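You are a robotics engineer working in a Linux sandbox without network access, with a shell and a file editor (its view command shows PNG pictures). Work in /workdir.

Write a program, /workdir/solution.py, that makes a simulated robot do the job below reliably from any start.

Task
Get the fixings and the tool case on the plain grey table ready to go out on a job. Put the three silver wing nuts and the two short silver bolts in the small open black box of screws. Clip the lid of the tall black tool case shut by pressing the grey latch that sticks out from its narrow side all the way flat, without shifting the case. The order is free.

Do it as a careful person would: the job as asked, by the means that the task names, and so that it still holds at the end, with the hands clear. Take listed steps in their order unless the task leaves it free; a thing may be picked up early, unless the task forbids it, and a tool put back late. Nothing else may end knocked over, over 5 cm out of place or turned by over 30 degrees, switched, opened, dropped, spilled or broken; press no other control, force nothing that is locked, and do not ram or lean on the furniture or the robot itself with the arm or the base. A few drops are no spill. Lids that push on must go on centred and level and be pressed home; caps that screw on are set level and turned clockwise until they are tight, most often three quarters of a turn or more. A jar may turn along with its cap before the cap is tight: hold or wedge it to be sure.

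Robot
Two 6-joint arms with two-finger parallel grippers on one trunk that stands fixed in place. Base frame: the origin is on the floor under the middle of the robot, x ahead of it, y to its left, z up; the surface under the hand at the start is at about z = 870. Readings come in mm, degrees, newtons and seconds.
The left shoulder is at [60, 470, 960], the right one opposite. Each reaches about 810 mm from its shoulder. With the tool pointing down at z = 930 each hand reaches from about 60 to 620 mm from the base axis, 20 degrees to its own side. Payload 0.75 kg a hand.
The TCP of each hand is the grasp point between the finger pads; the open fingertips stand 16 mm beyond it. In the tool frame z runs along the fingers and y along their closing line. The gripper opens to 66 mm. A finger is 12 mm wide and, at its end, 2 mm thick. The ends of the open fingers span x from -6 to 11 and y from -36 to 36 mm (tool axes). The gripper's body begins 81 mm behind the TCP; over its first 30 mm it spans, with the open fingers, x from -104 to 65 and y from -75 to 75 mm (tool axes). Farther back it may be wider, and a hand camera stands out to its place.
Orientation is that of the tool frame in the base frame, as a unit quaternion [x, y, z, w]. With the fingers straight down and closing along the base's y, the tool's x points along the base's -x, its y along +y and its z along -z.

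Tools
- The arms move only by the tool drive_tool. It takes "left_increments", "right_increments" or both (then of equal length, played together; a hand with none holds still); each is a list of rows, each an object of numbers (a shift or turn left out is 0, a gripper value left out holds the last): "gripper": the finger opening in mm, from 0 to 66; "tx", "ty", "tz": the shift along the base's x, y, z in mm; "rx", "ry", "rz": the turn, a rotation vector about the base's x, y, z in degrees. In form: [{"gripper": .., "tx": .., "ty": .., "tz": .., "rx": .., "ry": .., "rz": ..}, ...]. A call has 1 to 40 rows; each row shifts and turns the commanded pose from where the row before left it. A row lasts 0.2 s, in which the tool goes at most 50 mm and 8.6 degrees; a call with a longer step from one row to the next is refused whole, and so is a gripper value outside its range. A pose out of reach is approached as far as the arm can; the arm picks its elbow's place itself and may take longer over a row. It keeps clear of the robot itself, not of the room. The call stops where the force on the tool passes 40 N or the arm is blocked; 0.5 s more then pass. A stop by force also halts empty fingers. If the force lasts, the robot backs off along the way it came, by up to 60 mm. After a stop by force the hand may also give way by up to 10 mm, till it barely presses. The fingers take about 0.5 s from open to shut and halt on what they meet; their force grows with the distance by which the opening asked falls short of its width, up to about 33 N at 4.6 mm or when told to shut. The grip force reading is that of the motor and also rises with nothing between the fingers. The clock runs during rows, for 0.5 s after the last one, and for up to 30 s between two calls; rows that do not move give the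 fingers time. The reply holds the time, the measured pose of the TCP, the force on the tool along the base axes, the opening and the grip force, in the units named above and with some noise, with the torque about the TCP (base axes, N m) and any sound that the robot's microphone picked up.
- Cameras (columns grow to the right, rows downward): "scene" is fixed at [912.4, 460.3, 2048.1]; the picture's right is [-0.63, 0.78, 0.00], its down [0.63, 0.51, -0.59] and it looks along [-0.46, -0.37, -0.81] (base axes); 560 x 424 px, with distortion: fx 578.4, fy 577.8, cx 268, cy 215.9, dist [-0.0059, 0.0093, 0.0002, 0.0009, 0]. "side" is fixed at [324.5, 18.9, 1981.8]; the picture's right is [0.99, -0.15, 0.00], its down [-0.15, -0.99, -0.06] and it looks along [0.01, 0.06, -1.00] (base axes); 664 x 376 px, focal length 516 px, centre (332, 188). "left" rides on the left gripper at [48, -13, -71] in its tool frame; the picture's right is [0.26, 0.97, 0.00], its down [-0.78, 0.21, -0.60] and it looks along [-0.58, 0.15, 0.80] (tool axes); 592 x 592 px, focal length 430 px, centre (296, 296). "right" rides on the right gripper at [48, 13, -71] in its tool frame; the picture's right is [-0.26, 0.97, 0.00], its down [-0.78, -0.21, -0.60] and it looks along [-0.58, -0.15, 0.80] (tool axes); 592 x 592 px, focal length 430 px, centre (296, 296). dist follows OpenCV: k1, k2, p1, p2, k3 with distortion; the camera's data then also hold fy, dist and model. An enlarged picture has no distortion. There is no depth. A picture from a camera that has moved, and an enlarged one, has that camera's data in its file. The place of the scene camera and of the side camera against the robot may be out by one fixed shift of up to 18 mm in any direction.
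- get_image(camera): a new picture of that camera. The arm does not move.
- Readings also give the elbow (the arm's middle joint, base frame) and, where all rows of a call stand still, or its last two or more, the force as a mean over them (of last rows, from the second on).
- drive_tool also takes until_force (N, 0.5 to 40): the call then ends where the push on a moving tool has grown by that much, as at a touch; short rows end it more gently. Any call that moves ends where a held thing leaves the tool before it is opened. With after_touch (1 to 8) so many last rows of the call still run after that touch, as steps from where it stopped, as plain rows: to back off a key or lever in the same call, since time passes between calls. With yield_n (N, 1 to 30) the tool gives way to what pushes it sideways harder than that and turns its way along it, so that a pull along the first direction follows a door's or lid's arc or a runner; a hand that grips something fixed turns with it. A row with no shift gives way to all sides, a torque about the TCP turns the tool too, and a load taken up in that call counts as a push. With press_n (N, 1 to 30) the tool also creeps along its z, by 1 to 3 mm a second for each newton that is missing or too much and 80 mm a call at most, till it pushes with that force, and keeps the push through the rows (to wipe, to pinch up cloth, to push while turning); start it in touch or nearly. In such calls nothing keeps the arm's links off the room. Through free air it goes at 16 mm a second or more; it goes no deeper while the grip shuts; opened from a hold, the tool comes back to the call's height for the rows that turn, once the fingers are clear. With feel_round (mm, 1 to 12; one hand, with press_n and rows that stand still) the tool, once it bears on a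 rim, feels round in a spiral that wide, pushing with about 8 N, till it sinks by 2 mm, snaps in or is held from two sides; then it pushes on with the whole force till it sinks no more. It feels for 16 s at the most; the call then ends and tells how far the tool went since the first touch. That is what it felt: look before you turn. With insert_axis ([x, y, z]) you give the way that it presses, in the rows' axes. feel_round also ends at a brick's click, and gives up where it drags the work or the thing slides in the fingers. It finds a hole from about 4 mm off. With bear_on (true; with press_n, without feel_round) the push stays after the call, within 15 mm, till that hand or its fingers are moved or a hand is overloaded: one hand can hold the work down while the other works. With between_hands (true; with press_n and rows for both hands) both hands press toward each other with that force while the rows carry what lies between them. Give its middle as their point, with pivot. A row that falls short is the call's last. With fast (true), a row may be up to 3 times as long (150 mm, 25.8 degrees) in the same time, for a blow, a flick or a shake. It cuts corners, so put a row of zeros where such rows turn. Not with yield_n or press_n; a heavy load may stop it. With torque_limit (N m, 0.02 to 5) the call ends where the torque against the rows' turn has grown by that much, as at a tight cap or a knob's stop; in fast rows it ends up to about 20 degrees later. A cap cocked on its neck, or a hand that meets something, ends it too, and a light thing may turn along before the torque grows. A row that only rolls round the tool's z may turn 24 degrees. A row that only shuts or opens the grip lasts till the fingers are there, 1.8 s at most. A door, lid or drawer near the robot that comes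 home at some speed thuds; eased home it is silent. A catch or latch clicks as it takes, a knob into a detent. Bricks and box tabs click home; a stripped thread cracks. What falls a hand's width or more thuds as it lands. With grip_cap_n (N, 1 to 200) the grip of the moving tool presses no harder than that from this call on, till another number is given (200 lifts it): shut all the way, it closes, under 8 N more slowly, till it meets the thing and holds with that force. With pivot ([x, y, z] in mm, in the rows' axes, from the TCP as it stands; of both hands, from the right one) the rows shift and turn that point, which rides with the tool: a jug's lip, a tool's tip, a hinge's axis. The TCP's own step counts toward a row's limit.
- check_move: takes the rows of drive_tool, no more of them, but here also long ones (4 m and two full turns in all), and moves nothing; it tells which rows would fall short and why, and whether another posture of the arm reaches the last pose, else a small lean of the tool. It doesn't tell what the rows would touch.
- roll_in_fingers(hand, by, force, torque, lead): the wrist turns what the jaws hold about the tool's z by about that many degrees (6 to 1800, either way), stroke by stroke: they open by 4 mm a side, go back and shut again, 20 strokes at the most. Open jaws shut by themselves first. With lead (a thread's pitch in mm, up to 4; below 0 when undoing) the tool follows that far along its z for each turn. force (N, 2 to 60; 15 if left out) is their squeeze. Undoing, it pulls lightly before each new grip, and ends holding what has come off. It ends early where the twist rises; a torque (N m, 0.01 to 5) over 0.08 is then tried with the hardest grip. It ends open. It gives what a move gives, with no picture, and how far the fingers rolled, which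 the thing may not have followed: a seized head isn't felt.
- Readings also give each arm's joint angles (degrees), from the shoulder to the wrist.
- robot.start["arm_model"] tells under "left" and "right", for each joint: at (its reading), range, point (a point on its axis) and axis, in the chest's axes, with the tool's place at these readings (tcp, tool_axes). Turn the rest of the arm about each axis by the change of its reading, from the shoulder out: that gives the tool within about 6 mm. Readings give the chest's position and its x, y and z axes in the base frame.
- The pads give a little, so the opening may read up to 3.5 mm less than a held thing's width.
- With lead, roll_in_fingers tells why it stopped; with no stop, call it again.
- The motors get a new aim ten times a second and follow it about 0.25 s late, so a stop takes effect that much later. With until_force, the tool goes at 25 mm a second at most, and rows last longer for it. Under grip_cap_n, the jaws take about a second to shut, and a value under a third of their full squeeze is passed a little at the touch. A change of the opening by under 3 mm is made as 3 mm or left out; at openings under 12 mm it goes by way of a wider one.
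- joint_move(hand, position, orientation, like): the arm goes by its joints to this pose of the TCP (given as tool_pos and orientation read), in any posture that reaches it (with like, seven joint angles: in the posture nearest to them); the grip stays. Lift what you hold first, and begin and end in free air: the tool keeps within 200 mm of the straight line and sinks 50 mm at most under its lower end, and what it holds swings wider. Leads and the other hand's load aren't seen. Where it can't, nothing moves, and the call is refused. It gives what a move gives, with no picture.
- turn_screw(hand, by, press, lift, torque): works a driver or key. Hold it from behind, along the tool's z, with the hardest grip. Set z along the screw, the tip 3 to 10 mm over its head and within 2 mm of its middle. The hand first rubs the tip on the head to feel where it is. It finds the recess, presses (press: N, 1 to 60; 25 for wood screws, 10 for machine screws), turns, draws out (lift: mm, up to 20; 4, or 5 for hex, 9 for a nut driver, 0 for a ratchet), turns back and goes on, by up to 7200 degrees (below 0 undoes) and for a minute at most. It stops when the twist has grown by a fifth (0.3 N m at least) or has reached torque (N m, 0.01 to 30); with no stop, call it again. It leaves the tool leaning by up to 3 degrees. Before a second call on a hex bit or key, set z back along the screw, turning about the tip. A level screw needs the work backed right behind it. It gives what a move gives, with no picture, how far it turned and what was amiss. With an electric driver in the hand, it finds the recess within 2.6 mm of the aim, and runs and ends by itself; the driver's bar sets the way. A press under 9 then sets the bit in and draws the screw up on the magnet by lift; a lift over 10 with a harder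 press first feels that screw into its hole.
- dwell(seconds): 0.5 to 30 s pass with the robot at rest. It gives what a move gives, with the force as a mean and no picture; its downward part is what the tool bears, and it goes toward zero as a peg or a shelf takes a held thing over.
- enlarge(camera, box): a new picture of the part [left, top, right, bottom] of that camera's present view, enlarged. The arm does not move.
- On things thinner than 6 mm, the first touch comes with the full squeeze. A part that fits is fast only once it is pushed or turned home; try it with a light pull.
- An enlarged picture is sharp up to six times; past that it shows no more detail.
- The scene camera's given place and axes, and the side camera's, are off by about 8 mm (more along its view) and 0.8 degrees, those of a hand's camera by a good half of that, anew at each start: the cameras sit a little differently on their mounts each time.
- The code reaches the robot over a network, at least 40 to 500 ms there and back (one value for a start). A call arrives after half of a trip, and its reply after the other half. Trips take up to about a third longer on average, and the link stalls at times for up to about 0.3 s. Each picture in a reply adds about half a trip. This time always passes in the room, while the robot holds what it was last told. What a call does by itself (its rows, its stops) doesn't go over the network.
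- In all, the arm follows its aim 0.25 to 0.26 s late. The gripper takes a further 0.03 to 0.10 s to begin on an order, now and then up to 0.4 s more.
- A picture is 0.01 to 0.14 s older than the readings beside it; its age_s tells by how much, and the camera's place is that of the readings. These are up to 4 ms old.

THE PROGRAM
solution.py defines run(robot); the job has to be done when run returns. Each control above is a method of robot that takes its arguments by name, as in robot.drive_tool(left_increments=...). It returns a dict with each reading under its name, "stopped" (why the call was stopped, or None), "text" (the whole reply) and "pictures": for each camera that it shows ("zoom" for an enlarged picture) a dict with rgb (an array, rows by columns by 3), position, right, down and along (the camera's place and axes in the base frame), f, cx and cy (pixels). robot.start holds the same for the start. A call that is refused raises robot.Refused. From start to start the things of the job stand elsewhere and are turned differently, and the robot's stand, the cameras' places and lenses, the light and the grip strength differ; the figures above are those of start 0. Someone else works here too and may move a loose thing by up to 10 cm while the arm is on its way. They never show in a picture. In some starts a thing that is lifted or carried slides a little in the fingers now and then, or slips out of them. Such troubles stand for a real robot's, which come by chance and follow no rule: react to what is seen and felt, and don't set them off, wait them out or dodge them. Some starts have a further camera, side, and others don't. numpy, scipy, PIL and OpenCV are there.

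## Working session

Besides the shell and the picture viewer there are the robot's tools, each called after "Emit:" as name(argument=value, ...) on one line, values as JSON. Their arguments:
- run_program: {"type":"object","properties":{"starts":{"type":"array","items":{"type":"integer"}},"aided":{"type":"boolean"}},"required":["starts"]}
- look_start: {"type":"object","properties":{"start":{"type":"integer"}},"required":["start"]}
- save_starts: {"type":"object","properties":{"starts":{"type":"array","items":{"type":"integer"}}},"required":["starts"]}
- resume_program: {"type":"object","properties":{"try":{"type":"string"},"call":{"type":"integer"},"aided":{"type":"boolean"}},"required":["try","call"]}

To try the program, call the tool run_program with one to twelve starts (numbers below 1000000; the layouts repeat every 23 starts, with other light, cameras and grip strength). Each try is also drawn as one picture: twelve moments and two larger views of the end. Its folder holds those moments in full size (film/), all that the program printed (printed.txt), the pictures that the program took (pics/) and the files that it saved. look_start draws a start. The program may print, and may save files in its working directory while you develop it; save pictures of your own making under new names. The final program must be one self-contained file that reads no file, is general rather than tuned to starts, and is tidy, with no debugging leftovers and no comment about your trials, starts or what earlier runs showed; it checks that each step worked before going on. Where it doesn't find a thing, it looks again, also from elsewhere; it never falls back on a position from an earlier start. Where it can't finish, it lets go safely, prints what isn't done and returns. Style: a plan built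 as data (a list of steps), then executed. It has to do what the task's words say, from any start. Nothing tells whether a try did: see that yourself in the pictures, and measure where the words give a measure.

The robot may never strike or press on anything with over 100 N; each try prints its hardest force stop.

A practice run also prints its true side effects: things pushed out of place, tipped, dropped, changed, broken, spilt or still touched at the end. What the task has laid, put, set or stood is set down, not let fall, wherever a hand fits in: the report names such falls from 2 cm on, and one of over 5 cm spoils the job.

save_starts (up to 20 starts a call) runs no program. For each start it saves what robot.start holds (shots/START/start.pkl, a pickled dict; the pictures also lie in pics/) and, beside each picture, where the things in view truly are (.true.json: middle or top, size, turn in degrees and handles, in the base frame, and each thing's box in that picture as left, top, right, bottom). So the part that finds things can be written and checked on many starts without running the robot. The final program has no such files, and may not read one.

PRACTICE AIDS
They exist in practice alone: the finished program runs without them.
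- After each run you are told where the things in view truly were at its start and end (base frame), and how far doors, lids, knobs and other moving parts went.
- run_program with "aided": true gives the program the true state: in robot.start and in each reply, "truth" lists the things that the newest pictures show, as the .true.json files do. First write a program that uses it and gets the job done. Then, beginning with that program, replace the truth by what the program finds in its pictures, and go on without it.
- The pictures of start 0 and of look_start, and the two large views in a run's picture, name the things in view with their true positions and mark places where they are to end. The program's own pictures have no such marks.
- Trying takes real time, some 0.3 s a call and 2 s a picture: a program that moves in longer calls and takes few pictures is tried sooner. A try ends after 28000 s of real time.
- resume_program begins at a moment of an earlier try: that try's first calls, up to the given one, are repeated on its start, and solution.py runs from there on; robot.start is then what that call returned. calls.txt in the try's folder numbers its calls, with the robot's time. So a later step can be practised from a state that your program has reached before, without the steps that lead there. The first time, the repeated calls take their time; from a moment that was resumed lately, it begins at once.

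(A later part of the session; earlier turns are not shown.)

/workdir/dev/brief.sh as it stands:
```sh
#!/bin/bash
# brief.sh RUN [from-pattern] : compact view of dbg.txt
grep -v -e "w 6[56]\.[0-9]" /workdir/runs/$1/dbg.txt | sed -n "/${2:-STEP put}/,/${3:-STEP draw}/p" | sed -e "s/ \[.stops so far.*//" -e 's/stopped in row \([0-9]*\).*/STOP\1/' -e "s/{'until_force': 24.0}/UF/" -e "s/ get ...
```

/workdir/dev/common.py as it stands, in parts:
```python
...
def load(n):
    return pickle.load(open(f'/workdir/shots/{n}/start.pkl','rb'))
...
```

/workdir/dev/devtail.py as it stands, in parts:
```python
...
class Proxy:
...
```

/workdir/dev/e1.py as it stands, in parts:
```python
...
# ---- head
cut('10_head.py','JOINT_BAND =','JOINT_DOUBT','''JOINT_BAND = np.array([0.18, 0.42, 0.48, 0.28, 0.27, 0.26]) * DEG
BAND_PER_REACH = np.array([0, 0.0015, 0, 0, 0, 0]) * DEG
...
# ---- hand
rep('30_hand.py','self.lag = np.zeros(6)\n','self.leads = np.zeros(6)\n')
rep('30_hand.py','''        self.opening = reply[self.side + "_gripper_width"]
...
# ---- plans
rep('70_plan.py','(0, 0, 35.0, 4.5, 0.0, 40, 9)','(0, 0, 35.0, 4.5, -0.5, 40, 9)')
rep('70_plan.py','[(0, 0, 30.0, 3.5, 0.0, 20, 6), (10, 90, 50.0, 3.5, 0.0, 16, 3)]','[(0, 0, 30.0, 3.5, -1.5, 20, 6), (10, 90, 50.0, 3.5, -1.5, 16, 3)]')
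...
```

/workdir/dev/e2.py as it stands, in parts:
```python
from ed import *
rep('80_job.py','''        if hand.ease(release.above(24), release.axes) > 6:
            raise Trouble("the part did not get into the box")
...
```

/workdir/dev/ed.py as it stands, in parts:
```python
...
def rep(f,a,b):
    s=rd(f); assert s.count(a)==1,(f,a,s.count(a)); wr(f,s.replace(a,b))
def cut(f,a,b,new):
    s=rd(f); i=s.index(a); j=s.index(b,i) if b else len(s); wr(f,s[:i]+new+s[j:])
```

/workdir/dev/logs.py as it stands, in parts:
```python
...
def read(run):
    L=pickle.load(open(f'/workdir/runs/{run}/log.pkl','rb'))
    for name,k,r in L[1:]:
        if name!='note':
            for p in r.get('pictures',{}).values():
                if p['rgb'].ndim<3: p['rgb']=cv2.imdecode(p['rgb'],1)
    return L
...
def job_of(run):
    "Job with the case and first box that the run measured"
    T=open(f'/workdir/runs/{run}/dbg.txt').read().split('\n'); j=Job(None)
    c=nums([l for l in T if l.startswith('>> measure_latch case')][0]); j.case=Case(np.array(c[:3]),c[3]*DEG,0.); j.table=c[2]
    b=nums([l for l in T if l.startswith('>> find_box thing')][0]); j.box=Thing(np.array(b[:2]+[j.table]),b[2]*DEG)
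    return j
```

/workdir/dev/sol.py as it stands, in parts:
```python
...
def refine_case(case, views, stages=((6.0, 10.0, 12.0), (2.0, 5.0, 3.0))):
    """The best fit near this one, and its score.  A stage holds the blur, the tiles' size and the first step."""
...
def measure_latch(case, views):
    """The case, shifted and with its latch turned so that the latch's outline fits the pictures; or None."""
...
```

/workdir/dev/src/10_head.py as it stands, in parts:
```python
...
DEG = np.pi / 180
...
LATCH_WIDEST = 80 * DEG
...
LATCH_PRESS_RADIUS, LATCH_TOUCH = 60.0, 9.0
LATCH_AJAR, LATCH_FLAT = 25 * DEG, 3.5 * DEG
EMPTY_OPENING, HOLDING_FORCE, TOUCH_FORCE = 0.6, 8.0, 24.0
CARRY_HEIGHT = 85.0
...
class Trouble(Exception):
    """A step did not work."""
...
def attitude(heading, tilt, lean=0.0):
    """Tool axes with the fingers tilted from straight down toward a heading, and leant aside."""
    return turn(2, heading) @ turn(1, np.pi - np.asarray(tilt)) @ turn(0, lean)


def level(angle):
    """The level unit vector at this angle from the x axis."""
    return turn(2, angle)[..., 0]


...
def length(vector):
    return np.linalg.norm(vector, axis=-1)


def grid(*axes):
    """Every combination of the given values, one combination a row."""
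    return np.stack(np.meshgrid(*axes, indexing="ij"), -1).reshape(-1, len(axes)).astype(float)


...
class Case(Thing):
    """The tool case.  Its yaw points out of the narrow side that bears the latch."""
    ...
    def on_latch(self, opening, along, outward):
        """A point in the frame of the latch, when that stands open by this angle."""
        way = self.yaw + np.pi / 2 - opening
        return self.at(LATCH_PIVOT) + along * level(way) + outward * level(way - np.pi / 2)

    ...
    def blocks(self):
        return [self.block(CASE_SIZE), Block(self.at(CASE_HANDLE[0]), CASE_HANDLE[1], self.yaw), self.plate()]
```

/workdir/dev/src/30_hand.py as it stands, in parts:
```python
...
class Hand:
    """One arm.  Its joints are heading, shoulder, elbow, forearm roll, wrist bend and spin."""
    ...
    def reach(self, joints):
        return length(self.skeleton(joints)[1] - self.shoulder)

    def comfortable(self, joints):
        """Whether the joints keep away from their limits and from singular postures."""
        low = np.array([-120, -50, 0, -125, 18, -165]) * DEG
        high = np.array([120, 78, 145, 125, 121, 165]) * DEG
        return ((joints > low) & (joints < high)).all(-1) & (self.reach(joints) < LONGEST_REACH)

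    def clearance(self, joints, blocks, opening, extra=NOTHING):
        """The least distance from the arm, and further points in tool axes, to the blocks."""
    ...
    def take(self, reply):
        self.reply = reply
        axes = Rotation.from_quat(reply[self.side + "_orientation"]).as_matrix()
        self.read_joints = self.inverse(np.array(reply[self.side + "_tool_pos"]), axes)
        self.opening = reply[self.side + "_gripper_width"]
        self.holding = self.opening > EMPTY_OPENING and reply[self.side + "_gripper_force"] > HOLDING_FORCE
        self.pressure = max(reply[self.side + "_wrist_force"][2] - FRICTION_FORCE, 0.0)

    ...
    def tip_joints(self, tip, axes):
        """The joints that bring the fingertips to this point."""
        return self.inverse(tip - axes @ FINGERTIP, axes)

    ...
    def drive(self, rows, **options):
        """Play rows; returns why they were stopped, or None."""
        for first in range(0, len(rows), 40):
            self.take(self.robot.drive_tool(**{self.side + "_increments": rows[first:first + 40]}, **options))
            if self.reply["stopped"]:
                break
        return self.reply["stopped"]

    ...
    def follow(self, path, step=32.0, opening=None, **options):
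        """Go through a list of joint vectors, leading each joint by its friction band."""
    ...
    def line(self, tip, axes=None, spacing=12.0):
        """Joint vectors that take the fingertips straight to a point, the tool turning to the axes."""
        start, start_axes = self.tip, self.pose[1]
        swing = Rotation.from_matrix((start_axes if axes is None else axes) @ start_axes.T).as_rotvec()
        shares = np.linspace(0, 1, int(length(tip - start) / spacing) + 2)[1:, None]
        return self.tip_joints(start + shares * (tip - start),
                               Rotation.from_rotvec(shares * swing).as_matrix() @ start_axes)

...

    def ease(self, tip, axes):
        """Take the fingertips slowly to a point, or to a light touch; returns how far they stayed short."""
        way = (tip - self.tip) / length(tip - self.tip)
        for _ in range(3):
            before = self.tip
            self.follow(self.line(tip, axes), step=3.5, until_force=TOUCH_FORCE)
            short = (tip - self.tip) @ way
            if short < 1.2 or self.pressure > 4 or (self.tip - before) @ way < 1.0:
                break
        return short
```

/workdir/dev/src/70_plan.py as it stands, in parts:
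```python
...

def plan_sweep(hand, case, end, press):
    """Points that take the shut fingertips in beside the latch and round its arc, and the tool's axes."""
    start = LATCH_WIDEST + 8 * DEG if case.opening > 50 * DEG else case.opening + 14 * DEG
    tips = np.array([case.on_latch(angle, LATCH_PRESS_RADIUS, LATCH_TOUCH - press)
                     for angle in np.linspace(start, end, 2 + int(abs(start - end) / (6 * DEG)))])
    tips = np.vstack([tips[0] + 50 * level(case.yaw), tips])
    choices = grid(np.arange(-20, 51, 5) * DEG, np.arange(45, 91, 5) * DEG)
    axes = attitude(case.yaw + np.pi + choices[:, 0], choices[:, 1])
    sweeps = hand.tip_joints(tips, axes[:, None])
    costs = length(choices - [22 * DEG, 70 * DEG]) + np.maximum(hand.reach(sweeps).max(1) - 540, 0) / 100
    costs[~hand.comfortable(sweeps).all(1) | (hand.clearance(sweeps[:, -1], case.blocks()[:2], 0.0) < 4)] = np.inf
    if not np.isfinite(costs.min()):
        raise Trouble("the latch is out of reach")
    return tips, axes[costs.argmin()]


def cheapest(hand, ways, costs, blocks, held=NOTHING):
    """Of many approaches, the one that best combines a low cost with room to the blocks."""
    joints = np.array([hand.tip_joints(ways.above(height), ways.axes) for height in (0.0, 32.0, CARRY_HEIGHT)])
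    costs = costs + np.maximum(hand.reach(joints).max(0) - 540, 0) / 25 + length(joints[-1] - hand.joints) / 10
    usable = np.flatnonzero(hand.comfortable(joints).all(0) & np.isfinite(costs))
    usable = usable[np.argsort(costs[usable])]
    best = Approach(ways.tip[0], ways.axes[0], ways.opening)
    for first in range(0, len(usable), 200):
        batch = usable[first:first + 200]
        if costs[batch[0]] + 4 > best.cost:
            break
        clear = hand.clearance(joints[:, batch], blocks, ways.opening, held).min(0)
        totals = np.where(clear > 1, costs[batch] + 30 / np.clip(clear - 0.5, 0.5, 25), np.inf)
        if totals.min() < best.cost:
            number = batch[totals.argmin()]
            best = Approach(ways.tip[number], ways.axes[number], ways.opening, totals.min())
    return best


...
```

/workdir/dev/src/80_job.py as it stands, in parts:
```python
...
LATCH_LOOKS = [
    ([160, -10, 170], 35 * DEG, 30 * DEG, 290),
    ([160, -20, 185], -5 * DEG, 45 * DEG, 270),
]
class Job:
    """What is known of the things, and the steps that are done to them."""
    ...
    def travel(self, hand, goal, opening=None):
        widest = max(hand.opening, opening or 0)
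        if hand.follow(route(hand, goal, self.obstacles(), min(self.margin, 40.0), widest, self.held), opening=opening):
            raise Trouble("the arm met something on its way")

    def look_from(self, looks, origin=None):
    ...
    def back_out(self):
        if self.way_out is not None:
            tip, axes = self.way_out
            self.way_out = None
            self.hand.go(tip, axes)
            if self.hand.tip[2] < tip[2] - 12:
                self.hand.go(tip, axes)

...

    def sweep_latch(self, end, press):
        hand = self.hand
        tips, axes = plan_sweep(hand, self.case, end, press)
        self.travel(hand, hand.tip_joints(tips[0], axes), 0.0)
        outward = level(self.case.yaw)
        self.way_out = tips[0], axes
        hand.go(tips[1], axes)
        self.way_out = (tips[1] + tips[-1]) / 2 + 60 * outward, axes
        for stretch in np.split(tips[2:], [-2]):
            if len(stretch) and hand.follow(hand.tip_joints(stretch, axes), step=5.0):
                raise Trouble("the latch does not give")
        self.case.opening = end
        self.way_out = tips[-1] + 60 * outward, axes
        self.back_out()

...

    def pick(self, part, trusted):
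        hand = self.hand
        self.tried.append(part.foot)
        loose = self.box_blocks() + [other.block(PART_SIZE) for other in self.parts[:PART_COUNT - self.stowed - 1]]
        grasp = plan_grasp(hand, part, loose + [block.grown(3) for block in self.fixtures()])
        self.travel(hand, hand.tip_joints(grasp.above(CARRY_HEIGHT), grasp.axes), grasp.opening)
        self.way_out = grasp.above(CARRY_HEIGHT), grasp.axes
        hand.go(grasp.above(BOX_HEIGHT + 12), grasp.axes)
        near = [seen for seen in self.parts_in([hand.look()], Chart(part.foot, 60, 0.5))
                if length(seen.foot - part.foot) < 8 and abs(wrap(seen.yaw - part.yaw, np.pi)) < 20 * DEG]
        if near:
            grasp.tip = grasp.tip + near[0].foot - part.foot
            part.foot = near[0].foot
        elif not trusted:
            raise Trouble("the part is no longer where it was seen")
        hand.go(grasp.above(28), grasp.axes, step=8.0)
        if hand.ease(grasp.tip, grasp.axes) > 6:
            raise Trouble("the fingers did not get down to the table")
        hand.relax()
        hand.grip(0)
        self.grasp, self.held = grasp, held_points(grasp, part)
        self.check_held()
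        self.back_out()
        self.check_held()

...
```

```bash
cd /workdir; cat dev/src/40_calib.py; for r in runs/013_*; do echo -n "$r: "; grep -h "table_rise\|measure_latch" $r/dbg.txt | sed -e 's/>> //' -e 's/measure_latch case//' | tr '\n' ' ' | cut -c1-220; echo; done
```

```text
# ---------------------------------------------------------------- calibration

def features(view, chart):
    """Features of the view on the chart: their places there, their rays and their descriptions."""
    free = cv2.erode(chart.draw(view, view.free), np.ones((15, 15), np.uint8)) > 0.99
    light = np.log(chart.draw(view, cv2.GaussianBlur(view.grey, (0, 0), 0.6)) + 20)
    detail = light - cv2.GaussianBlur(light, (0, 0), 8)
    image = np.uint8(128 + 127 * detail / np.sqrt(detail ** 2 + 0.1))
    sift = cv2.SIFT_create(contrastThreshold=0.015)
    points = {point.pt: point for point in sift.detect(image, free.astype(np.uint8))}.values()
    points = sorted(points, key=lambda point: -point.response)[:1500]
    for point in points:
        point.angle = 0
    points, looks = sift.compute(image, points)
    places = chart.at(np.reshape([point.pt for point in points], (-1, 2)) - 0.25)
    return places, view.rays(places), looks


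def matched_rays(views, chart):
    """Features that pairs of views share: the views' numbers, and the rays in their cameras' axes."""
    found, matches = [features(view, chart) for view in views], []
    for i, j in itertools.combinations(range(len(views)), 2):
        (places, rays, looks), (other_places, other_rays, other_looks) = found[i], found[j]
        if min(len(places), len(other_places)) > 2:
            unlike = cdist(looks, other_looks) + 1e3 * (cdist(places, other_places) > 110)
            best, second = np.partition(unlike, 1)[:, :2].T
            partner = unlike.argmin(1)
            good = (best < 0.75 * np.minimum(second, 400)) & (unlike.argmin(0)[partner] == np.arange(len(best)))
            matches += [np.r_[i, j, a, b] for a, b in zip(rays[good], other_rays[partner[good]])]
    matches = np.reshape(matches, (-1, 8))
    return matches[:, 0].astype(int), matches[:, 1].astype(int), matches[:, 2:5], matches[:, 5:]


def fingertip_corners(opening):
    return np.array([[FINGERTIP_CORNER, sign * opening / 2, FINGERTIP[2]] for sign in (-1, 1)])


def fingertip_pixels(hand, views):
    """Where the fingertips' near corners show.  The fingers are what stays dark in every view."""
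    lightest = cv2.GaussianBlur(np.sort([view.grey for view in views], 0)[-2], (0, 0), 0.7)
    corners, zoom, half, pixels = fingertip_corners(views[0].opening), 4, 50, []
    for corner in corners:
        guess = hand.in_picture(corner, np.zeros(6))
        behind = hand.in_picture(corner + [[2, 4 * np.sign(corner[1]), -12], [-10, 0, 0]], np.zeros(6)) - guess
        outward = -(behind / length(behind)[:, None]).sum(0)
        left, top = np.round(guess).astype(int) - half
        patch = cv2.resize(lightest[top:top + 2 * half, left:left + 2 * half], None, fx=zoom, fy=zoom)
        dark = patch < (np.percentile(patch, 2) + np.percentile(patch, 75)) / 2
        labels, _ = ndimage.label(dark)
        rows, columns = np.nonzero(labels == 1 + np.argmax(np.bincount(labels[dark])[1:]))
        farthest = np.argmax(columns * outward[0] + rows * outward[1])
        pixels.append((np.array([columns[farthest], rows[farthest]]) + 0.5) / zoom - 0.5 + [left, top])
    return np.array(pixels)


def calibrate(hand, views, chart):
    """Fit the joints' offsets and the camera's mount so that matched rays meet and the fingertips fit."""
    first, second, first_rays, second_rays = matched_rays(views, chart)
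    corners, corner_pixels = fingertip_corners(views[0].opening), fingertip_pixels(hand, views)
    doubt = np.r_[JOINT_DOUBT, MOUNT_DOUBT]

    def misses(values):
        offsets, error = np.split(values * doubt, 2)
        places, axes = map(np.array, zip(*[hand.camera_pose(view, offsets, error) for view in views]))
        a, b = np.einsum("ni,nij->nj", first_rays, axes[first]), np.einsum("ni,nij->nj", second_rays, axes[second])
        base = places[second] - places[first]
        lines = np.c_[np.einsum("nij,nj->ni", axes[second, :2], np.cross(base, a)),
                      np.einsum("nij,nj->ni", axes[first, :2], np.cross(base, b))]
        rays = views[0].focal[0] * (np.cross(base, a) * b).sum(1) / (length(lines) + 1e-9)
        return np.r_[rays, (hand.in_picture(corners, error) - corner_pixels).ravel(), values]

    values, count = np.zeros(12), len(first)
    for spread in np.geomspace(12, 0.6, 16):
        now = misses(values)
        slopes = np.array([(misses(values + 1e-3 * unit) - now) / 1e-3 for unit in np.eye(12)]).T
        weights = np.r_[0.7 / (1 + (now[:count] / spread) ** 2) / max(spread, 1), np.full(4, 1.5), np.ones(12)]
        values = values - np.linalg.lstsq(slopes * weights[:, None], now * weights, rcond=None)[0]
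    now = np.abs(misses(values))
    if DEBUG: print(count, (now[:count] < 1).sum(), np.median(now[:count][now[:count]<2]).round(2), now[count:count+4], np.bincount(np.r_[first[now[:count]<1], second[now[:count]<1]]), 'sd', np.sqrt(np.diag(np.linalg.inv((slopes * weights[:, None]).T @ (slopes * weights[:, None]))))*doubt/np.r_[[DEG]*9,1,1,1])
    if (now[:count] < 1).sum() < 60 or now[count:count + 4].max() > 4:
        raise Trouble("the hand camera could not be calibrated")
    hand.offsets, hand.mount_error = np.split(values * doubt, 2)
    for view in views:
        hand.correct(view)
runs/013_start1: table_rise -0.9515083621496077  [ 460.7 -193.2  869. ] y89.9 o23.1  [ 460.7 -192.8  869. ] y89.9 o-1.2 

runs/013_start10: table_rise 6.9382750941383575  [ 424.7 -293.7  876.9] y92.5 o22.9  [ 424.9 -296.4  876.9] y92.5 o3.1 

runs/013_start11: table_rise 6.215922648551727  [ 476.7 -296.5  876.2] y92.0 o18.4  [ 476.4 -300.8  876.2] y92.0 o13.9  [ 479.1 -310.4  876.2] y92.0 o17.1  [ 479.4 -320.1  876.2] y92.0 o14.7 

runs/013_start13: table_rise 2.816500477482515  [ 417.1 -295.1  872.8] y90.0 o23.3  [ 416.5 -296.7  872.8] y90.0 o0.8 

runs/013_start14: table_rise 1.22420159103344  [ 470.4 -188.   871.2] y90.5 o22.5  [ 470.1 -187.4  871.2] y90.5 o0.3 

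runs/013_start17: table_rise 2.05813191979593  [ 484.5 -231.6  872.1] y91.7 o20.8  [ 483.9 -240.1  872.1] y91.7 o7.0  [ 484.8 -249.   872.1] y91.7 o11.0  [ 484.8 -262.2  872.1] y91.7 o11.0 

runs/013_start2: table_rise 2.388544711576302  [ 476.8 -188.   872.4] y90.7 o19.2  [ 474.4 -197.4  872.4] y90.7 o7.9  [ 475.9 -207.1  872.4] y90.7 o7.9  [ 478.2 -219.3  872.4] y90.7 o8.8 

runs/013_start4: table_rise 1.6856315018887646  [ 518.8 -293.4  871.7] y90.8 o24.7  [ 517.9 -295.2  871.7] y90.8 o1.8 

runs/013_start5: table_rise 0.7082039324993687  [ 471.6 -188.   870.7] y91.1 o23.1  [ 471.1 -190.2  870.7] y91.1 o0.8 

runs/013_start6: table_rise -2.2917960675006315  [ 460.7 -201.7  867.7] y91.4 o22.3  [ 459.4 -212.   867.7] y91.4 o9.0  [ 460.2 -222.6  867.7] y91.4 o12.2  [ 460.5 -236.   867.7] y91.4 o9.7 

runs/013_start8: table_rise 2.9934293268184984  [ 467.3 -237.9  873. ] y90.3 o23.3  [ 466.8 -238.   873. ] y90.3 o1.5 

runs/013_start9: table_rise 3.3852698616579087  [ 419.4 -288.3  873.4] y90.7 o20.3  [ 420.9 -296.8  873.4] y90.7 o10.6  [ 420.7 -307.3  873.4] y90.7 o7.5  [ 421.4 -319.   873.4] y90.7 o9.6 
```

```bash
cd /workdir/dev; for s in 2 8 6; do echo start $s; W=200 ./brief.sh 013_start$s "STEP swing" "TROUBLE\|STEP put" | head -24; done; cp /workdir/solution.py /workdir/dev/sol_013_dev.py; printf 'def run(robot):\n    pass\n' > /workdir/solution.py
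```

```text
start 2
== STEP swing the latch most of the way 0
  24 l t63 7  [538.8, 98.2, 1076.8] F [18.9, -7.7, -0.1] w 0.0 22.1  
  25 l t65 7  [537.8, 50.1, 1084.0] F [-14.8, 9.5, -1.0] w 0.0 22.4  
    go [ 543.8   38.4 1072.4] err [-0.4  0.4  3. ] 
  26 l t69 20  [494.9, 37.5, 1077.9] F [18.5, -6.7, -1.4] w 0.0 22.2  
  27 l t71 6  [480.6, 20.8, 1083.1] F [3.0, 3.0, -7.2] w 0.0 21.7  
  28 l t73 7  [474.7, 77.0, 1079.8] F [14.1, -10.0, -0.8] w 0.0 22.0  
    go [ 485.9   70.9 1072.4] err [-6.5 -5.4 -1.8] 
img 30 32
>> measure_latch case [ 476.8 -188.   872.4] y90.7 o19.2
== STEP press the latch flat 0
  33 l t82 8  [484.3, 78.3, 1077.8] F [15.8, -8.0, -1.4] w 0.0 24.2  
  34 l t84 7  [485.7, 31.6, 1083.1] F [-12.1, 10.1, -2.3] w 0.0 23.6  
    go [ 490.9   18.6 1072.4] err [0.3 1.5 2.4] 
  35 l t87 9  [477.8, 13.0, 1080.7] F [-11.6, 14.1, -1.8] w 0.0 24.0  
  36 l t89 6  [472.9, 0.3, 1081.2] F [-11.0, 16.4, -1.7] w 0.0 24.5  
  37 l t91 7  [464.7, 52.3, 1077.7] F [14.5, -10.8, -1.5] w 0.0 24.3  
    go [ 475.8   47.  1072.4] err [-6.2 -6.2 -3.5] 
img 39 41
>> measure_latch case [ 474.4 -197.4  872.4] y90.7 o7.9
== TROUBLE the latch is not flat
start 8
== STEP swing the latch most of the way 0
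  24 l t67 8  [535.8, 48.6, 1076.6] F [21.7, -10.6, -0.1] w 0.0 25.8  
  25 l t69 7  [534.4, 0.1, 1085.9] F [-18.4, 15.4, -3.2] w 0.0 25.4  
    go [ 537.6  -13.7 1073. ] err [-1.3  1.2  3.8] 
  26 l t74 20  [494.3, -13.9, 1079.5] F [18.5, -8.6, -1.9] w 0.0 25.3  
  27 l t77 10  [477.5, -28.3, 1080.4] F [-11.8, 15.8, -2.6] w 0.0 25.8  
  28 l t79 8  [473.6, 25.8, 1082.5] F [17.2, -13.6, -1.0] w 0.0 25.5  
    go [ 479.9   19.2 1073. ] err [-5.1 -6.3  0.8] 
img 30 32
>> measure_latch case [ 467.3 -237.9  873. ] y90.3 o23.3
== STEP press the latch flat 0
  33 l t89 8  [485.7, 33.1, 1078.5] F [18.3, -13.3, -0.1] w 0.0 23.8  
  34 l t91 7  [481.9, -14.2, 1083.6] F [-14.8, 14.9, -2.0] w 0.0 23.5  
    go [ 485.7  -28.3 1073. ] err [-2.1  1.5  1.7] 
  35 l t94 11  [475.6, -34.9, 1082.4] F [-12.3, 15.6, -1.8] w 0.0 23.9  
  36 l t96 6  [468.0, -50.6, 1082.3] F [-13.3, 20.2, -2.0] w 0.0 23.9  
  37 l t98 8  [460.7, 4.8, 1079.5] F [15.1, -15.6, -0.8] w 0.0 24.2  
    go [ 467.9   -2.9 1073. ] err [-6.  -5.1 -2.2] 
img 39 41
>> measure_latch case [ 466.8 -238.   873. ] y90.3 o1.5
== STEP put part 1 of 5 in the box 0
start 6
== STEP swing the latch most of the way 0
  24 l t72 8  [519.1, 90.6, 1068.5] F [16.5, -8.3, -0.2] w 0.0 25.8  
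  25 l t75 7  [522.3, 42.4, 1076.1] F [-13.6, 10.9, -2.1] w 0.0 25.3  
    go [ 524.    25.2 1067.7] err [0.2 0.9 1.9] 
  26 l t80 20  [477.6, 27.5, 1072.4] F [17.2, -8.6, -1.1] w 0.0 25.8  
  27 l t82 9  [465.8, 12.3, 1078.6] F [-7.7, 11.4, 0.5] w 0.0 25.3  
  28 l t85 8  [457.3, 68.9, 1070.3] F [14.0, -10.3, -0.5] w 0.0 25.6  
    go [ 465.8   57.1 1067.7] err [-5.9 -4.3 -3.3] 
img 30 32
>> measure_latch case [ 460.7 -201.7  867.7] y91.4 o22.3
== STEP press the latch flat 0
  33 l t96 8  [471.8, 72.9, 1071.7] F [15.2, -8.3, -0.7] w 0.0 26.2  
  34 l t98 7  [471.5, 24.3, 1077.3] F [-11.3, 10.4, -1.1] w 0.0 25.2  
    go [ 474.7    7.5 1067.7] err [-0.9  0.9  2.6] 
  35 l t102 11  [462.6, 2.3, 1074.3] F [-11.2, 14.2, -0.8] w 0.0 25.8  
  36 l t104 5  [460.0, -9.9, 1075.3] F [-10.3, 16.4, -0.5] w 0.0 25.5  
  37 l t106 7  [448.7, 45.1, 1073.5] F [13.2, -11.4, -1.5] w 0.0 25.5  
    go [ 457.2   33.3 1067.7] err [-6.1 -4.2 -0.7] 
img 39 41
>> measure_latch case [ 459.4 -212.   867.7] y91.4 o9.0
== TROUBLE the latch is not flat
```

Emit:
resume_program(try="013_start2", call=27)

```text
start 2: the program ran to its end; ended at 71 s after 0 calls; force stops 0; side effects: black case catch is still touched; picture: runs/014_start2/film.png
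truly, at the start (base frame, mm): wing nut middle [382.0, 376.0, 880.0], turned -3.0 degrees; box of wood screws middle [478.0, 122.0, 896.0], turned -121.0 degrees; wing nut middle [492.0, 299.0, 880.0], turned -98.0 degrees; wing nut middle [373.0, 51.0, 880.0], turned 130.0 degrees; short hex bolt middle [347.0, 262.0, 874.0], turned -90.0 degrees; short hex bolt middle [313.0, 142.0, 874.0], turned -90.0 degrees; tool case catch middle [525.0, 5.0, 1070.0], turned to 70.0 degrees (shut 0.0, open 80.0); black tool case middle [445.0, -186.0, 1090.0], turned 90.0 degrees; tool case lid middle [549.0, -191.0, 1072.0], turned to 0.0 degrees (shut 0.0, open 170.0); left magnet knob middle [623.0, -375.0, 921.0], turned to 0.0 degrees (shut 0.0, open 180.0); magnetic board comb middle [628.0, -457.0, 882.0], slid to 0.0 (shut 0.0, open 9.0)
truly, at the end (base frame, mm): wing nut middle [382.0, 376.0, 880.0], turned -3.0 degrees; box of wood screws middle [478.0, 122.0, 896.0], turned -121.0 degrees; wing nut middle [492.0, 299.0, 880.0], turned -98.0 degrees; wing nut middle [373.0, 51.0, 880.0], turned 130.0 degrees; short hex bolt middle [347.0, 262.0, 874.0], turned -90.0 degrees; short hex bolt middle [313.0, 142.0, 874.0], turned -90.0 degrees; tool case catch middle [504.0, -10.0, 1070.0], turned to 21.3 degrees (shut 0.0, open 80.0); black tool case middle [445.0, -186.0, 1090.0], turned 90.0 degrees; tool case lid middle [549.0, -190.0, 1072.0], turned to -0.0 degrees (shut 0.0, open 170.0); middle outfeed drawer middle [364.0, 224.0, 726.0], slid to 0.0 (shut 0.0, open 220.0); red insert plate middle [855.0, -4.0, 863.0], turned -90.0 degrees; left magnet knob middle [623.0, -375.0, 921.0], turned to 0.0 degrees (shut 0.0, open 180.0)
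truly, parts that move: tool case catch turns from 0 (shut) to 80 (open) degrees: 70 at the start, 21.3 to 70 on the way, 21.3 at the end; tool case lid turns from 0 (shut) to 170 (open) degrees: 0 at the start, 0 to 0 on the way, -0 at the end; left magnet knob turns from 0 (shut) to 180 (open) degrees: 0 at the start, 0 to 0 on the way, 0 at the end; magnetic board comb slides from 0 (shut) to 9 (open) mm: 0 at the start, 0 to 0 on the way, 0 at the end; middle outfeed drawer slides from 0 (shut) to 220 (open) mm: 0 at the start, 0 to 0 on the way, 0 at the end
```

Emit:
resume_program(try="013_start2", call=28)

```text
start 2: the program ran to its end; ended at 73 s after 0 calls; force stops 0; side effects: none; picture: runs/015_start2/film.png
truly, at the start (base frame, mm): wing nut middle [382.0, 376.0, 880.0], turned -3.0 degrees; box of wood screws middle [478.0, 122.0, 896.0], turned -121.0 degrees; wing nut middle [492.0, 299.0, 880.0], turned -98.0 degrees; wing nut middle [373.0, 51.0, 880.0], turned 130.0 degrees; short hex bolt middle [347.0, 262.0, 874.0], turned -90.0 degrees; short hex bolt middle [313.0, 142.0, 874.0], turned -90.0 degrees; tool case catch middle [525.0, 5.0, 1070.0], turned to 70.0 degrees (shut 0.0, open 80.0); black tool case middle [445.0, -186.0, 1090.0], turned 90.0 degrees; tool case lid middle [549.0, -191.0, 1072.0], turned to 0.0 degrees (shut 0.0, open 170.0); left magnet knob middle [623.0, -375.0, 921.0], turned to 0.0 degrees (shut 0.0, open 180.0); magnetic board comb middle [628.0, -457.0, 882.0], slid to 0.0 (shut 0.0, open 9.0)
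truly, at the end (base frame, mm): wing nut middle [382.0, 376.0, 880.0], turned -3.0 degrees; box of wood screws middle [478.0, 122.0, 896.0], turned -121.0 degrees; wing nut middle [492.0, 299.0, 880.0], turned -98.0 degrees; wing nut middle [373.0, 51.0, 880.0], turned 130.0 degrees; short hex bolt middle [347.0, 262.0, 874.0], turned -90.0 degrees; short hex bolt middle [313.0, 142.0, 874.0], turned -90.0 degrees; tool case catch middle [504.0, -11.0, 1070.0], turned to 19.8 degrees (shut 0.0, open 80.0); black tool case middle [444.0, -186.0, 1090.0], turned 90.0 degrees; tool case lid middle [549.0, -190.0, 1072.0], turned to 0.0 degrees (shut 0.0, open 170.0); middle outfeed drawer middle [364.0, 224.0, 726.0], slid to 0.0 (shut 0.0, open 220.0); red insert plate middle [855.0, -4.0, 863.0], turned -90.0 degrees
truly, parts that move: tool case catch turns from 0 (shut) to 80 (open) degrees: 70 at the start, 19.8 to 70 on the way, 19.8 at the end; tool case lid turns from 0 (shut) to 170 (open) degrees: 0 at the start, 0 to 0 on the way, 0 at the end; left magnet knob turns from 0 (shut) to 180 (open) degrees: 0 at the start, 0 to 0 on the way, 0 at the end; magnetic board comb slides from 0 (shut) to 9 (open) mm: 0 at the start, 0 to 0 on the way, 0 at the end; middle outfeed drawer slides from 0 (shut) to 220 (open) mm: 0 at the start, 0 to 0 on the way, 0 at the end
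```

Emit:
resume_program(try="013_start2", call=35)

```text
start 2: the program ran to its end; ended at 87 s after 0 calls; force stops 0; side effects: black case catch is still touched; picture: runs/016_start2/film.png
truly, at the start (base frame, mm): wing nut middle [382.0, 376.0, 880.0], turned -3.0 degrees; box of wood screws middle [478.0, 122.0, 896.0], turned -121.0 degrees; wing nut middle [492.0, 299.0, 880.0], turned -98.0 degrees; wing nut middle [373.0, 51.0, 880.0], turned 130.0 degrees; short hex bolt middle [347.0, 262.0, 874.0], turned -90.0 degrees; short hex bolt middle [313.0, 142.0, 874.0], turned -90.0 degrees; tool case catch middle [525.0, 5.0, 1070.0], turned to 70.0 degrees (shut 0.0, open 80.0); black tool case middle [445.0, -186.0, 1090.0], turned 90.0 degrees; tool case lid middle [549.0, -191.0, 1072.0], turned to 0.0 degrees (shut 0.0, open 170.0); left magnet knob middle [623.0, -375.0, 921.0], turned to 0.0 degrees (shut 0.0, open 180.0); magnetic board comb middle [628.0, -457.0, 882.0], slid to 0.0 (shut 0.0, open 9.0)
truly, at the end (base frame, mm): wing nut middle [382.0, 376.0, 880.0], turned -3.0 degrees; box of wood screws middle [478.0, 122.0, 896.0], turned -121.0 degrees; wing nut middle [492.0, 299.0, 880.0], turned -98.0 degrees; wing nut middle [373.0, 51.0, 880.0], turned 130.0 degrees; short hex bolt middle [347.0, 262.0, 874.0], turned -90.0 degrees; short hex bolt middle [313.0, 142.0, 874.0], turned -90.0 degrees; tool case catch middle [504.0, -15.0, 1070.0], turned to 12.0 degrees (shut 0.0, open 80.0); black tool case middle [444.0, -186.0, 1090.0], turned 90.0 degrees; tool case lid middle [550.0, -191.0, 1072.0], turned to 0.3 degrees (shut 0.0, open 170.0); middle outfeed drawer middle [364.0, 224.0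, 726.0], slid to 0.0 (shut 0.0, open 220.0); red insert plate middle [855.0, -4.0, 863.0], turned -90.0 degrees; left magnet knob middle [623.0, -375.0, 921.0], turned to 0.0 degrees (shut 0.0, open 180.0)
truly, parts that move: tool case catch turns from 0 (shut) to 80 (open) degrees: 70 at the start, 12 to 70 on the way, 12 at the end; tool case lid turns from 0 (shut) to 170 (open) degrees: 0 at the start, 0 to 0.3 on the way, 0.3 at the end; left magnet knob turns from 0 (shut) to 180 (open) degrees: 0 at the start, 0 to 0 on the way, 0 at the end; magnetic board comb slides from 0 (shut) to 9 (open) mm: 0 at the start, 0 to 0 on the way, 0 at the end; middle outfeed drawer slides from 0 (shut) to 220 (open) mm: 0 at the start, 0 to 0 on the way, 0 at the end
```

Emit:
resume_program(try="013_start2", call=36)

```text
start 2: the program ran to its end; ended at 89 s after 0 calls; force stops 0; side effects: black case catch is still touched; picture: runs/017_start2/film.png
truly, at the start (base frame, mm): wing nut middle [382.0, 376.0, 880.0], turned -3.0 degrees; box of wood screws middle [478.0, 122.0, 896.0], turned -121.0 degrees; wing nut middle [492.0, 299.0, 880.0], turned -98.0 degrees; wing nut middle [373.0, 51.0, 880.0], turned 130.0 degrees; short hex bolt middle [347.0, 262.0, 874.0], turned -90.0 degrees; short hex bolt middle [313.0, 142.0, 874.0], turned -90.0 degrees; tool case catch middle [525.0, 5.0, 1070.0], turned to 70.0 degrees (shut 0.0, open 80.0); black tool case middle [445.0, -186.0, 1090.0], turned 90.0 degrees; tool case lid middle [549.0, -191.0, 1072.0], turned to 0.0 degrees (shut 0.0, open 170.0); left magnet knob middle [623.0, -375.0, 921.0], turned to 0.0 degrees (shut 0.0, open 180.0); magnetic board comb middle [628.0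, -457.0, 882.0], slid to 0.0 (shut 0.0, open 9.0)
truly, at the end (base frame, mm): wing nut middle [382.0, 376.0, 880.0], turned -3.0 degrees; box of wood screws middle [478.0, 122.0, 896.0], turned -121.0 degrees; wing nut middle [492.0, 299.0, 880.0], turned -98.0 degrees; wing nut middle [373.0, 51.0, 880.0], turned 130.0 degrees; short hex bolt middle [347.0, 262.0, 874.0], turned -90.0 degrees; short hex bolt middle [313.0, 142.0, 874.0], turned -90.0 degrees; tool case catch middle [500.0, -26.0, 1070.0], turned to 9.3 degrees (shut 0.0, open 80.0); black tool case middle [443.0, -196.0, 1090.0], turned 91.0 degrees; tool case lid middle [548.0, -200.0, 1072.0], turned to 0.2 degrees (shut 0.0, open 170.0); middle outfeed drawer middle [364.0, 224.0, 726.0], slid to 0.0 (shut 0.0, open 220.0); left magnet knob middle [623.0, -375.0, 921.0], turned to 0.0 degrees (shut 0.0, open 180.0); red insert plate middle [855.0, -4.0, 863.0], turned -90.0 degrees
truly, parts that move: tool case catch turns from 0 (shut) to 80 (open) degrees: 70 at the start, 9.3 to 70 on the way, 9.3 at the end; tool case lid turns from 0 (shut) to 170 (open) degrees: 0 at the start, 0 to 0.3 on the way, 0.2 at the end; left magnet knob turns from 0 (shut) to 180 (open) degrees: 0 at the start, 0 to 0 on the way, 0 at the end; magnetic board comb slides from 0 (shut) to 9 (open) mm: 0 at the start, 0 to 0 on the way, 0 at the end; middle outfeed drawer slides from 0 (shut) to 220 (open) mm: 0 at the start, 0 to 0 on the way, 0 at the end
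```

```bash
cd /workdir/dev; for s in 1 2 6 9 14 17; do echo start $s; W=200 ./brief.sh 013_start$s | grep -B5 "did not get into" | grep -v "^--" | head -12; done
```

```text
start 1
img 93
>> refine_box thing [483.9 155.3] y36.8
  94 l t197 6 UF [504.2, 160.1, 959.9] F [-4.4, 3.4, -4.6] w 11.6 24.8 STOP6
  95 l t199 5 UF [502.7, 158.3, 969.3] F [-8.5, 6.5, -4.2] w 11.6 25.1 STOP5
    ease [496.4 164.7 934.5] err [ 1.3 -2.6 17.7] short 17.8
== TROUBLE the part did not get into the box
start 2
img 70
>> refine_box thing [481.7 126.1] y59.4
  71 l t160 6 UF [471.4, 109.6, 947.8] F [17.1, -14.4, 3.5] w 4.8 31.5 STOP5
  72 l t162 4 UF [472.9, 112.4, 962.5] F [20.3, -17.0, 1.9] w 4.8 30.9  
    ease [472.5 112.4 930. ] err [ 2.7  2.3 18.1] short 17.5
== TROUBLE the part did not get into the box
img 181
>> refine_box thing [480.3 125.2] y59.5
  182 l t370 6 UF [474.5, 126.7, 958.8] F [-9.3, 7.7, -4.8] w 4.8 31.2 STOP5
  183 l t372 5 UF [475.5, 125.5, 965.8] F [-5.1, 3.8, -3.5] w 4.8 31.4 STOP5
    ease [478.3 126.4 937.5] err [ 1.5 -1.3 14.8] short 14.9
== TROUBLE the part did not get into the box
start 6
>> refine_box thing [489.3 139.3] y41.9
  109 l t263 6 UF [509.4, 146.0, 965.8] F [-6.2, 5.1, -2.6] w 11.6 33.2 STOP3
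  110 l t265 6 UF [509.6, 146.7, 961.5] F [15.6, -13.3, 3.9] w 11.6 32.8 STOP2
  111 l t268 5 UF [508.3, 146.2, 970.7] F [21.5, -19.0, 3.3] w 11.6 32.9  
    ease [499.  147.7 934.6] err [ 1.8 -1.3 15.4] short 15.4
== TROUBLE the part did not get into the box
    go [496.5 145.  948.6] err [ 2.2 -0.7 -2.1] 
img 144
>> refine_box thing [489.1 139.6] y41.5
  145 l t349 6 UF [506.6, 143.6, 968.0] F [6.4, -6.5, 3.7] w 11.6 33.1 STOP1
    ease [498.8 148.  934.6] err [-0.3 -4.  13. ] short 13.6
== TROUBLE the part did not get into the box
start 9
    go [459.4  16.9 946.6] err [ 1.7 -1.6  0.9] 
img 71
>> refine_box thing [456.1  24. ] y92.7
  72 l t176 8 UF [457.6, 14.4, 961.1] F [-17.4, 17.1, -6.8] w 4.9 22.0 STOP3
    ease [456.5  11.1 932.6] err [ 3.2  2.  15.3] short 15.5
== TROUBLE the part did not get into the box
  106 l t258 7 UF [455.9, 14.1, 945.4] F [5.2, -2.8, 6.0] w 4.9 21.8  
    ease [456.6  10.7 932.6] err [ 1.6  2.3 -0.4] short 0.7
  107 l t260 9 UF [451.7, 8.8, 930.6] F [-4.5, 4.1, -2.8] w 4.9 22.1 STOP6
  108 l t262 5 UF [457.3, 2.3, 939.4] F [-0.3, 1.4, 4.2] w 4.9 21.9  
    ease [456.9   1.5 908.6] err [ 2.8 -0.9 17.7] short 15.7
== TROUBLE the part did not get into the box
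start 14
    go [484.3 105.  950.3] err [ 1.2 -1.  -1.3] 
img 74
>> refine_box thing [485.9 103.9] y48.5
  75 l t170 6 UF [480.7, 101.3, 965.5] F [-18.3, 16.1, -7.1] w 5.0 24.0 STOP5
    ease [484.1 105.4 936.3] err [ 0.6 -0.4 13.1] short 13.1
== TROUBLE the part did not get into the box
start 17
  117 l t248 6 UF [403.5, 94.2, 953.7] F [2.7, -3.8, 7.1] w 11.7 32.6  
  118 l t250 3 UF [403.5, 94.8, 950.8] F [-7.0, 9.1, -3.9] w 11.7 33.5 STOP3
    ease [410.5 104.3 937.6] err [-0.2 -0.1 -1.1] short -0.9
  119 l t252 10 UF [403.7, 94.8, 957.2] F [-14.1, 14.8, -6.3] w 11.7 33.3 STOP5
    ease [411.2 107.2 913.6] err [-0.6 -3.1 29.3] short 29.4
== TROUBLE the part did not get into the box
```

```bash
cd /workdir/dev; cp -r src src_013; cat ed.py; cat exp_latch.py; cat build.py; python3 - <<'E'
import re,glob,numpy as np
# Fz after free-air descents (go to z>895) in runs 013
F=[]
for f in glob.glob('/workdir/runs/013_*/dbg.txt'):
    L=open(f).read().split('\n')
    for a,b in zip(L,L[1:]):
        if b.strip().startswith('go [') and ' F [' in a:
            F.append([float(x) for x in re.search(r'F \[(.*?)\]',a).group(1).split(',')])
F=np.array(F); print(len(F), np.percentile(F[:,2],[0,1,50,90,99,100]), np.percentile(np.linalg.norm(F,axis=1),[50,90,99,100]))
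E
```

```text
def rd(f): return open('/workdir/dev/src/'+f).read()
def wr(f,s): open('/workdir/dev/src/'+f,'w').write(s)
def rep(f,a,b):
    s=rd(f); assert s.count(a)==1,(f,a,s.count(a)); wr(f,s.replace(a,b))
def cut(f,a,b,new):
    s=rd(f); i=s.index(a); j=s.index(b,i) if b else len(s); wr(f,s[:i]+new+s[j:])
def run(robot):
    P=Proxy(robot); job=Job(P)
    def tr(tag):
        T=P.get_image(camera='scene').get('truth') or P.drive_tool(left_increments=[{}])['truth']
        say('TR',tag,[(t['name'][-5:],t.get('pivot',t['centre'])[:2],t.get('now',t.get('yaw'))) for t in T if 'case' in t['name']],'tip',job.hand.tip)
    try:
        job.find_case(); job.park_helper(); job.survey(); h=job.hand
        say('off',h.offsets/DEG,h.mount_error,'table',job.table); say(job.case, job.case.at(LATCH_PIVOT))
        S=job.latch_sweep(); p,a=h.forward(S[0]); say('hd',bearing(a[:,1])/DEG-90,'tilt',np.degrees(np.arccos(-a[2,2])),'reach',h.reach(S).max())
        job.travel(h,S[0],0.0); h.follow(S[1:2],step=14); tipof=lambda q:h.forward(q)[0]+h.forward(q)[1]@FINGERTIP
        say('err',h.tip-tipof(S[1])); h.settle(tipof(S[1]),a); tr('start')
        for k in (2,6,10,14,17):
            e={2:6,6:10,10:14,14:17,17:20}[k]; h.follow(S[k:e],step=6); say('err',h.tip-tipof(S[e-1])); tr(90-5*(e-2))
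        t0=tipof(S[-1])
        for d in (1.5,3):
            h.follow(h.line(t0-d*level(job.case.yaw),a),step=3); say('err',h.tip-t0); tr('push%g'%d)
        h.follow(h.line(t0+50*level(job.case.yaw),a)); tr('off')
        job.case.opening=0.; V=job.look_from(LATCH_LOOKS); c,_=refine_case(job.case,V); say(c,c.at(LATCH_PIVOT))
        job.box=find_box(job.views,job.table_chart())
        for u,v,hd,tl in((560,130,-10,5),(215,150,-40,30)):
            g=job.case.at([u,v,0]); a=attitude(hd*DEG,tl*DEG); low=-((finger_points(30.)-FINGERTIP)@a.T)[:,2].min()
            job.travel(h,h.tip_joints(g+75*UP,a),30.); say('err',h.tip-g-75*UP); h.settle(g+40*UP,a); h.follow(h.line(g+(low+12)*UP,a),step=10); say('err',h.tip-g-(low+12)*UP)
            for d in (4,1,-2,-5):
                h.follow(h.line(g+(low+d)*UP,a),step=4); lo=(h.pose[0]+finger_points(30.)@h.pose[1].T)[:,2].min(); say('TOUCH',d,'lowest %.1f'%(lo-job.table),(h.tip-g)[:2])
            h.follow(h.line(g+80*UP,a)); say('err',h.tip-g-80*UP)
    except Exception: say(traceback.format_exc()); print('EXC')
    finally: save()
import glob,sys
src=''.join(open(f).read() for f in sorted(glob.glob('/workdir/dev/src/*.py')))
open('/workdir/dev/sol.py','w').write(src)
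for extra in sys.argv[1:]:
    if extra!='final': src+='\n\n'+open('/workdir/dev/'+extra+'.py').read()
if len(sys.argv)>1: open('/workdir/solution.py','w').write(src)
638 [-10.5 -10.1  -0.8   6.7   7.6   8. ] [ 8.56241609 21.26938712 32.1837008  35.73541661]
```

```bash
cd /workdir/dev; python3 - <<'E'
from ed import *
cut('70_plan.py','def plan_sweep(','def cheapest(','''def plan_push(hand, case, tips):
    """The tool's axes with which the shut fingertips can go through these points at the latch."""
    choices = grid(np.arange(-20, 51, 5) * DEG, np.arange(45, 91, 5) * DEG)
    axes = attitude(case.yaw + np.pi + choices[:, 0], choices[:, 1])
    pushes = hand.tip_joints(tips, axes[:, None])
    costs = length(choices - [22 * DEG, 70 * DEG]) + np.maximum(hand.reach(pushes).max(1) - 540, 0) / 100
    costs[~hand.comfortable(pushes).all(1) | (hand.clearance(pushes[:, -1], case.blocks()[:2], 0.0) < 4)] = np.inf
    if not np.isfinite(costs.min()):
        raise Trouble("the latch is out of reach")
    return axes[costs.argmin()]


''')
cut('80_job.py','    def sweep_latch(','    def pick(','''    def push_latch(self, stretches, opening):
        """Push along stretches of points, from a first one in free air; then see how the latch stands."""
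        hand = self.hand
        axes = plan_push(hand, self.case, np.vstack(stretches))
        self.travel(hand, hand.tip_joints(stretches[0], axes), 0.0)
        for stretch in stretches[1:]:
            stopped = hand.follow(hand.tip_joints(np.atleast_2d(stretch), axes), step=5.0)
            self.way_out = hand.tip + 60 * level(self.case.yaw), axes
            if stopped:
                raise Trouble("the latch does not give")
        self.back_out()
        self.case.opening = opening
        views = self.look_from(LATCH_LOOKS)
        self.case = measure_latch(self.case, views) or refine_case(self.case, views)[0]

    def swing_latch(self, attempt):
        """Swing the latch along its arc until its face shows against the case, where it can be measured closely."""
        arc = np.array([self.case.on_latch(angle, LATCH_PRESS_RADIUS, LATCH_TOUCH - 2 * attempt)
                        for angle in np.linspace(LATCH_WIDEST + 8 * DEG, LATCH_AJAR, 12)])
        self.push_latch([arc[0] + 50 * level(self.case.yaw), arc[0], arc[1:-2], arc[-2:]], LATCH_AJAR)
        if self.case.opening > 2 * LATCH_AJAR:
            raise Trouble("the latch still stands wide open")

    def press_latch(self, attempt):
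        """Press on a slant toward the latch's free end, which draws the lid shut so that the hook can take."""
        flat = self.case.on_latch(0.0, LATCH_PRESS_RADIUS - 2, LATCH_TOUCH - min(attempt, 1))
        self.push_latch([flat + gap * level(self.case.yaw - 45 * DEG) for gap in (90, 45, 15, 0)], 0.0)
        if self.case.opening > LATCH_FLAT:
            raise Trouble("the latch is not flat")

''')
cut('30_hand.py','    def ease(',None,'''    def ease(self, tip, axes):
        """Take the fingertips to a point in short steps, or to a light touch; returns how far they stayed short."""
        short = length(tip - self.tip)
        way = (tip - self.tip) / short
        for rest in np.linspace(short, 0, int(short / 14) + 2)[1:]:
            if self.follow(self.line(tip - rest * way, axes), step=4.0) or self.pressure > 4:
                break
        else:
            if (tip - self.tip) @ way > 1.5:
                self.follow(self.line(tip, axes), step=4.0)
        return (tip - self.tip) @ way
''')
rep('10_head.py','EMPTY_OPENING, HOLDING_FORCE, TOUCH_FORCE = 0.6, 8.0, 24.0','EMPTY_OPENING, HOLDING_FORCE = 0.6, 8.0')
E
cat > exp_jam.py <<'E'
def run(robot):
    import os
    src=open('/workdir/dev/resume.txt').read().split()[0]
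    L=pickle.load(open(f'/workdir/runs/{src}/log.pkl','rb')); T=open(f'/workdir/runs/{src}/dbg.txt').read().split('\n')
    now=robot.start; P=Proxy(robot); P.start=L[0][2]; job=Job(P)
    job.hand=h=Hand(P,'left'); h.offsets,h.mount_error=[r for name,k,r in L[1:] if name=='note' and k=='cal'][-1]
    import re
    c=[float(x) for x in re.findall(r'-?\d+\.?\d*',[l for l in T if l.startswith('>> measure_latch case')][int(open('/workdir/dev/resume.txt').read().split()[1])])]
    job.case=Case(np.array(c[:3]),c[3]*DEG,c[4]*DEG); job.table=c[2]; job.margin=25.
    h.drive([{}])
    try: job.press_latch(0)
    except Trouble as e: print(e)
    except Exception: print(traceback.format_exc())
    print(short(job.case))
E
echo "013_start2 1" > resume.txt; python3 build.py devtail exp_jam; grep -n "plan_sweep\|sweep_latch\|TOUCH_FORCE" src/*.py *.py | grep -v "^sol"
```

```text
e1.py:17:EMPTY_OPENING, HOLDING_FORCE, TOUCH_FORCE = 0.6, 8.0, 24.0
e1.py:63:            self.follow(self.line(tip, axes), step=3.5, until_force=TOUCH_FORCE)
e1.py:111:cut('70_plan.py','def plan_sweep','    tips = np.vstack([tips[0]','''def plan_sweep(hand, case, end, press):
e1.py:142:cut('80_job.py','    def press_latch','    def withdraw','''    def sweep_latch(self, end, press):
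e1.py:144:        tips, axes = plan_sweep(hand, self.case, end, press)
e1.py:163:        self.sweep_latch(LATCH_AJAR, 2.0 * attempt)
e1.py:169:        self.sweep_latch(0.0, 1.5 * attempt)
t_plan.py:9:    tips,a=plan_sweep(h,j.case,0.,0.5); j.case.opening=0.; out=[]; sol.DEBUG=len(sys.argv)>1
```

Emit:
resume_program(try="013_start2", call=40)

```text
start 2: the program crashed; ended at 118 s after 10 calls; force stops 0; side effects: none; picture: runs/018_start2/film.png
truly, at the start (base frame, mm): wing nut middle [382.0, 376.0, 880.0], turned -3.0 degrees; box of wood screws middle [478.0, 122.0, 896.0], turned -121.0 degrees; wing nut middle [492.0, 299.0, 880.0], turned -98.0 degrees; wing nut middle [373.0, 51.0, 880.0], turned 130.0 degrees; short hex bolt middle [347.0, 262.0, 874.0], turned -90.0 degrees; short hex bolt middle [313.0, 142.0, 874.0], turned -90.0 degrees; tool case catch middle [525.0, 5.0, 1070.0], turned to 70.0 degrees (shut 0.0, open 80.0); black tool case middle [445.0, -186.0, 1090.0], turned 90.0 degrees; tool case lid middle [549.0, -191.0, 1072.0], turned to 0.0 degrees (shut 0.0, open 170.0); left magnet knob middle [623.0, -375.0, 921.0], turned to 0.0 degrees (shut 0.0, open 180.0); magnetic board comb middle [628.0, -457.0, 882.0], slid to 0.0 (shut 0.0, open 9.0)
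truly, at the end (base frame, mm): wing nut middle [382.0, 376.0, 880.0], turned -3.0 degrees; box of wood screws middle [478.0, 122.0, 896.0], turned -121.0 degrees; wing nut middle [492.0, 299.0, 880.0], turned -98.0 degrees; wing nut middle [373.0, 51.0, 880.0], turned 130.0 degrees; short hex bolt middle [347.0, 262.0, 874.0], turned -90.0 degrees; short hex bolt middle [313.0, 142.0, 874.0], turned -90.0 degrees; tool case catch middle [497.0, -30.0, 1070.0], turned to 9.3 degrees (shut 0.0, open 80.0); black tool case middle [442.0, -200.0, 1090.0], turned 91.0 degrees; tool case lid middle [546.0, -203.0, 1072.0], turned to 0.0 degrees (shut 0.0, open 170.0); middle outfeed drawer middle [364.0, 224.0, 726.0], slid to 0.0 (shut 0.0, open 220.0)
truly, parts that move: tool case catch turns from 0 (shut) to 80 (open) degrees: 70 at the start, 9.3 to 70 on the way, 9.3 at the end; tool case lid turns from 0 (shut) to 170 (open) degrees: 0 at the start, 0 to 0.3 on the way, 0 at the end; left magnet knob turns from 0 (shut) to 180 (open) degrees: 0 at the start, 0 to 0 on the way, 0 at the end; magnetic board comb slides from 0 (shut) to 9 (open) mm: 0 at the start, 0 to 0 on the way, 0 at the end; middle outfeed drawer slides from 0 (shut) to 220 (open) mm: 0 at the start, 0 to 0 on the way, 0 at the end
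the latch is not flat
Traceback (most recent call last):
  File "solution.py", line 1337, in run
    print(short(job.case))
          ^^^^^
NameError: name 'short' is not defined. Did you mean: 'Chart'?
```

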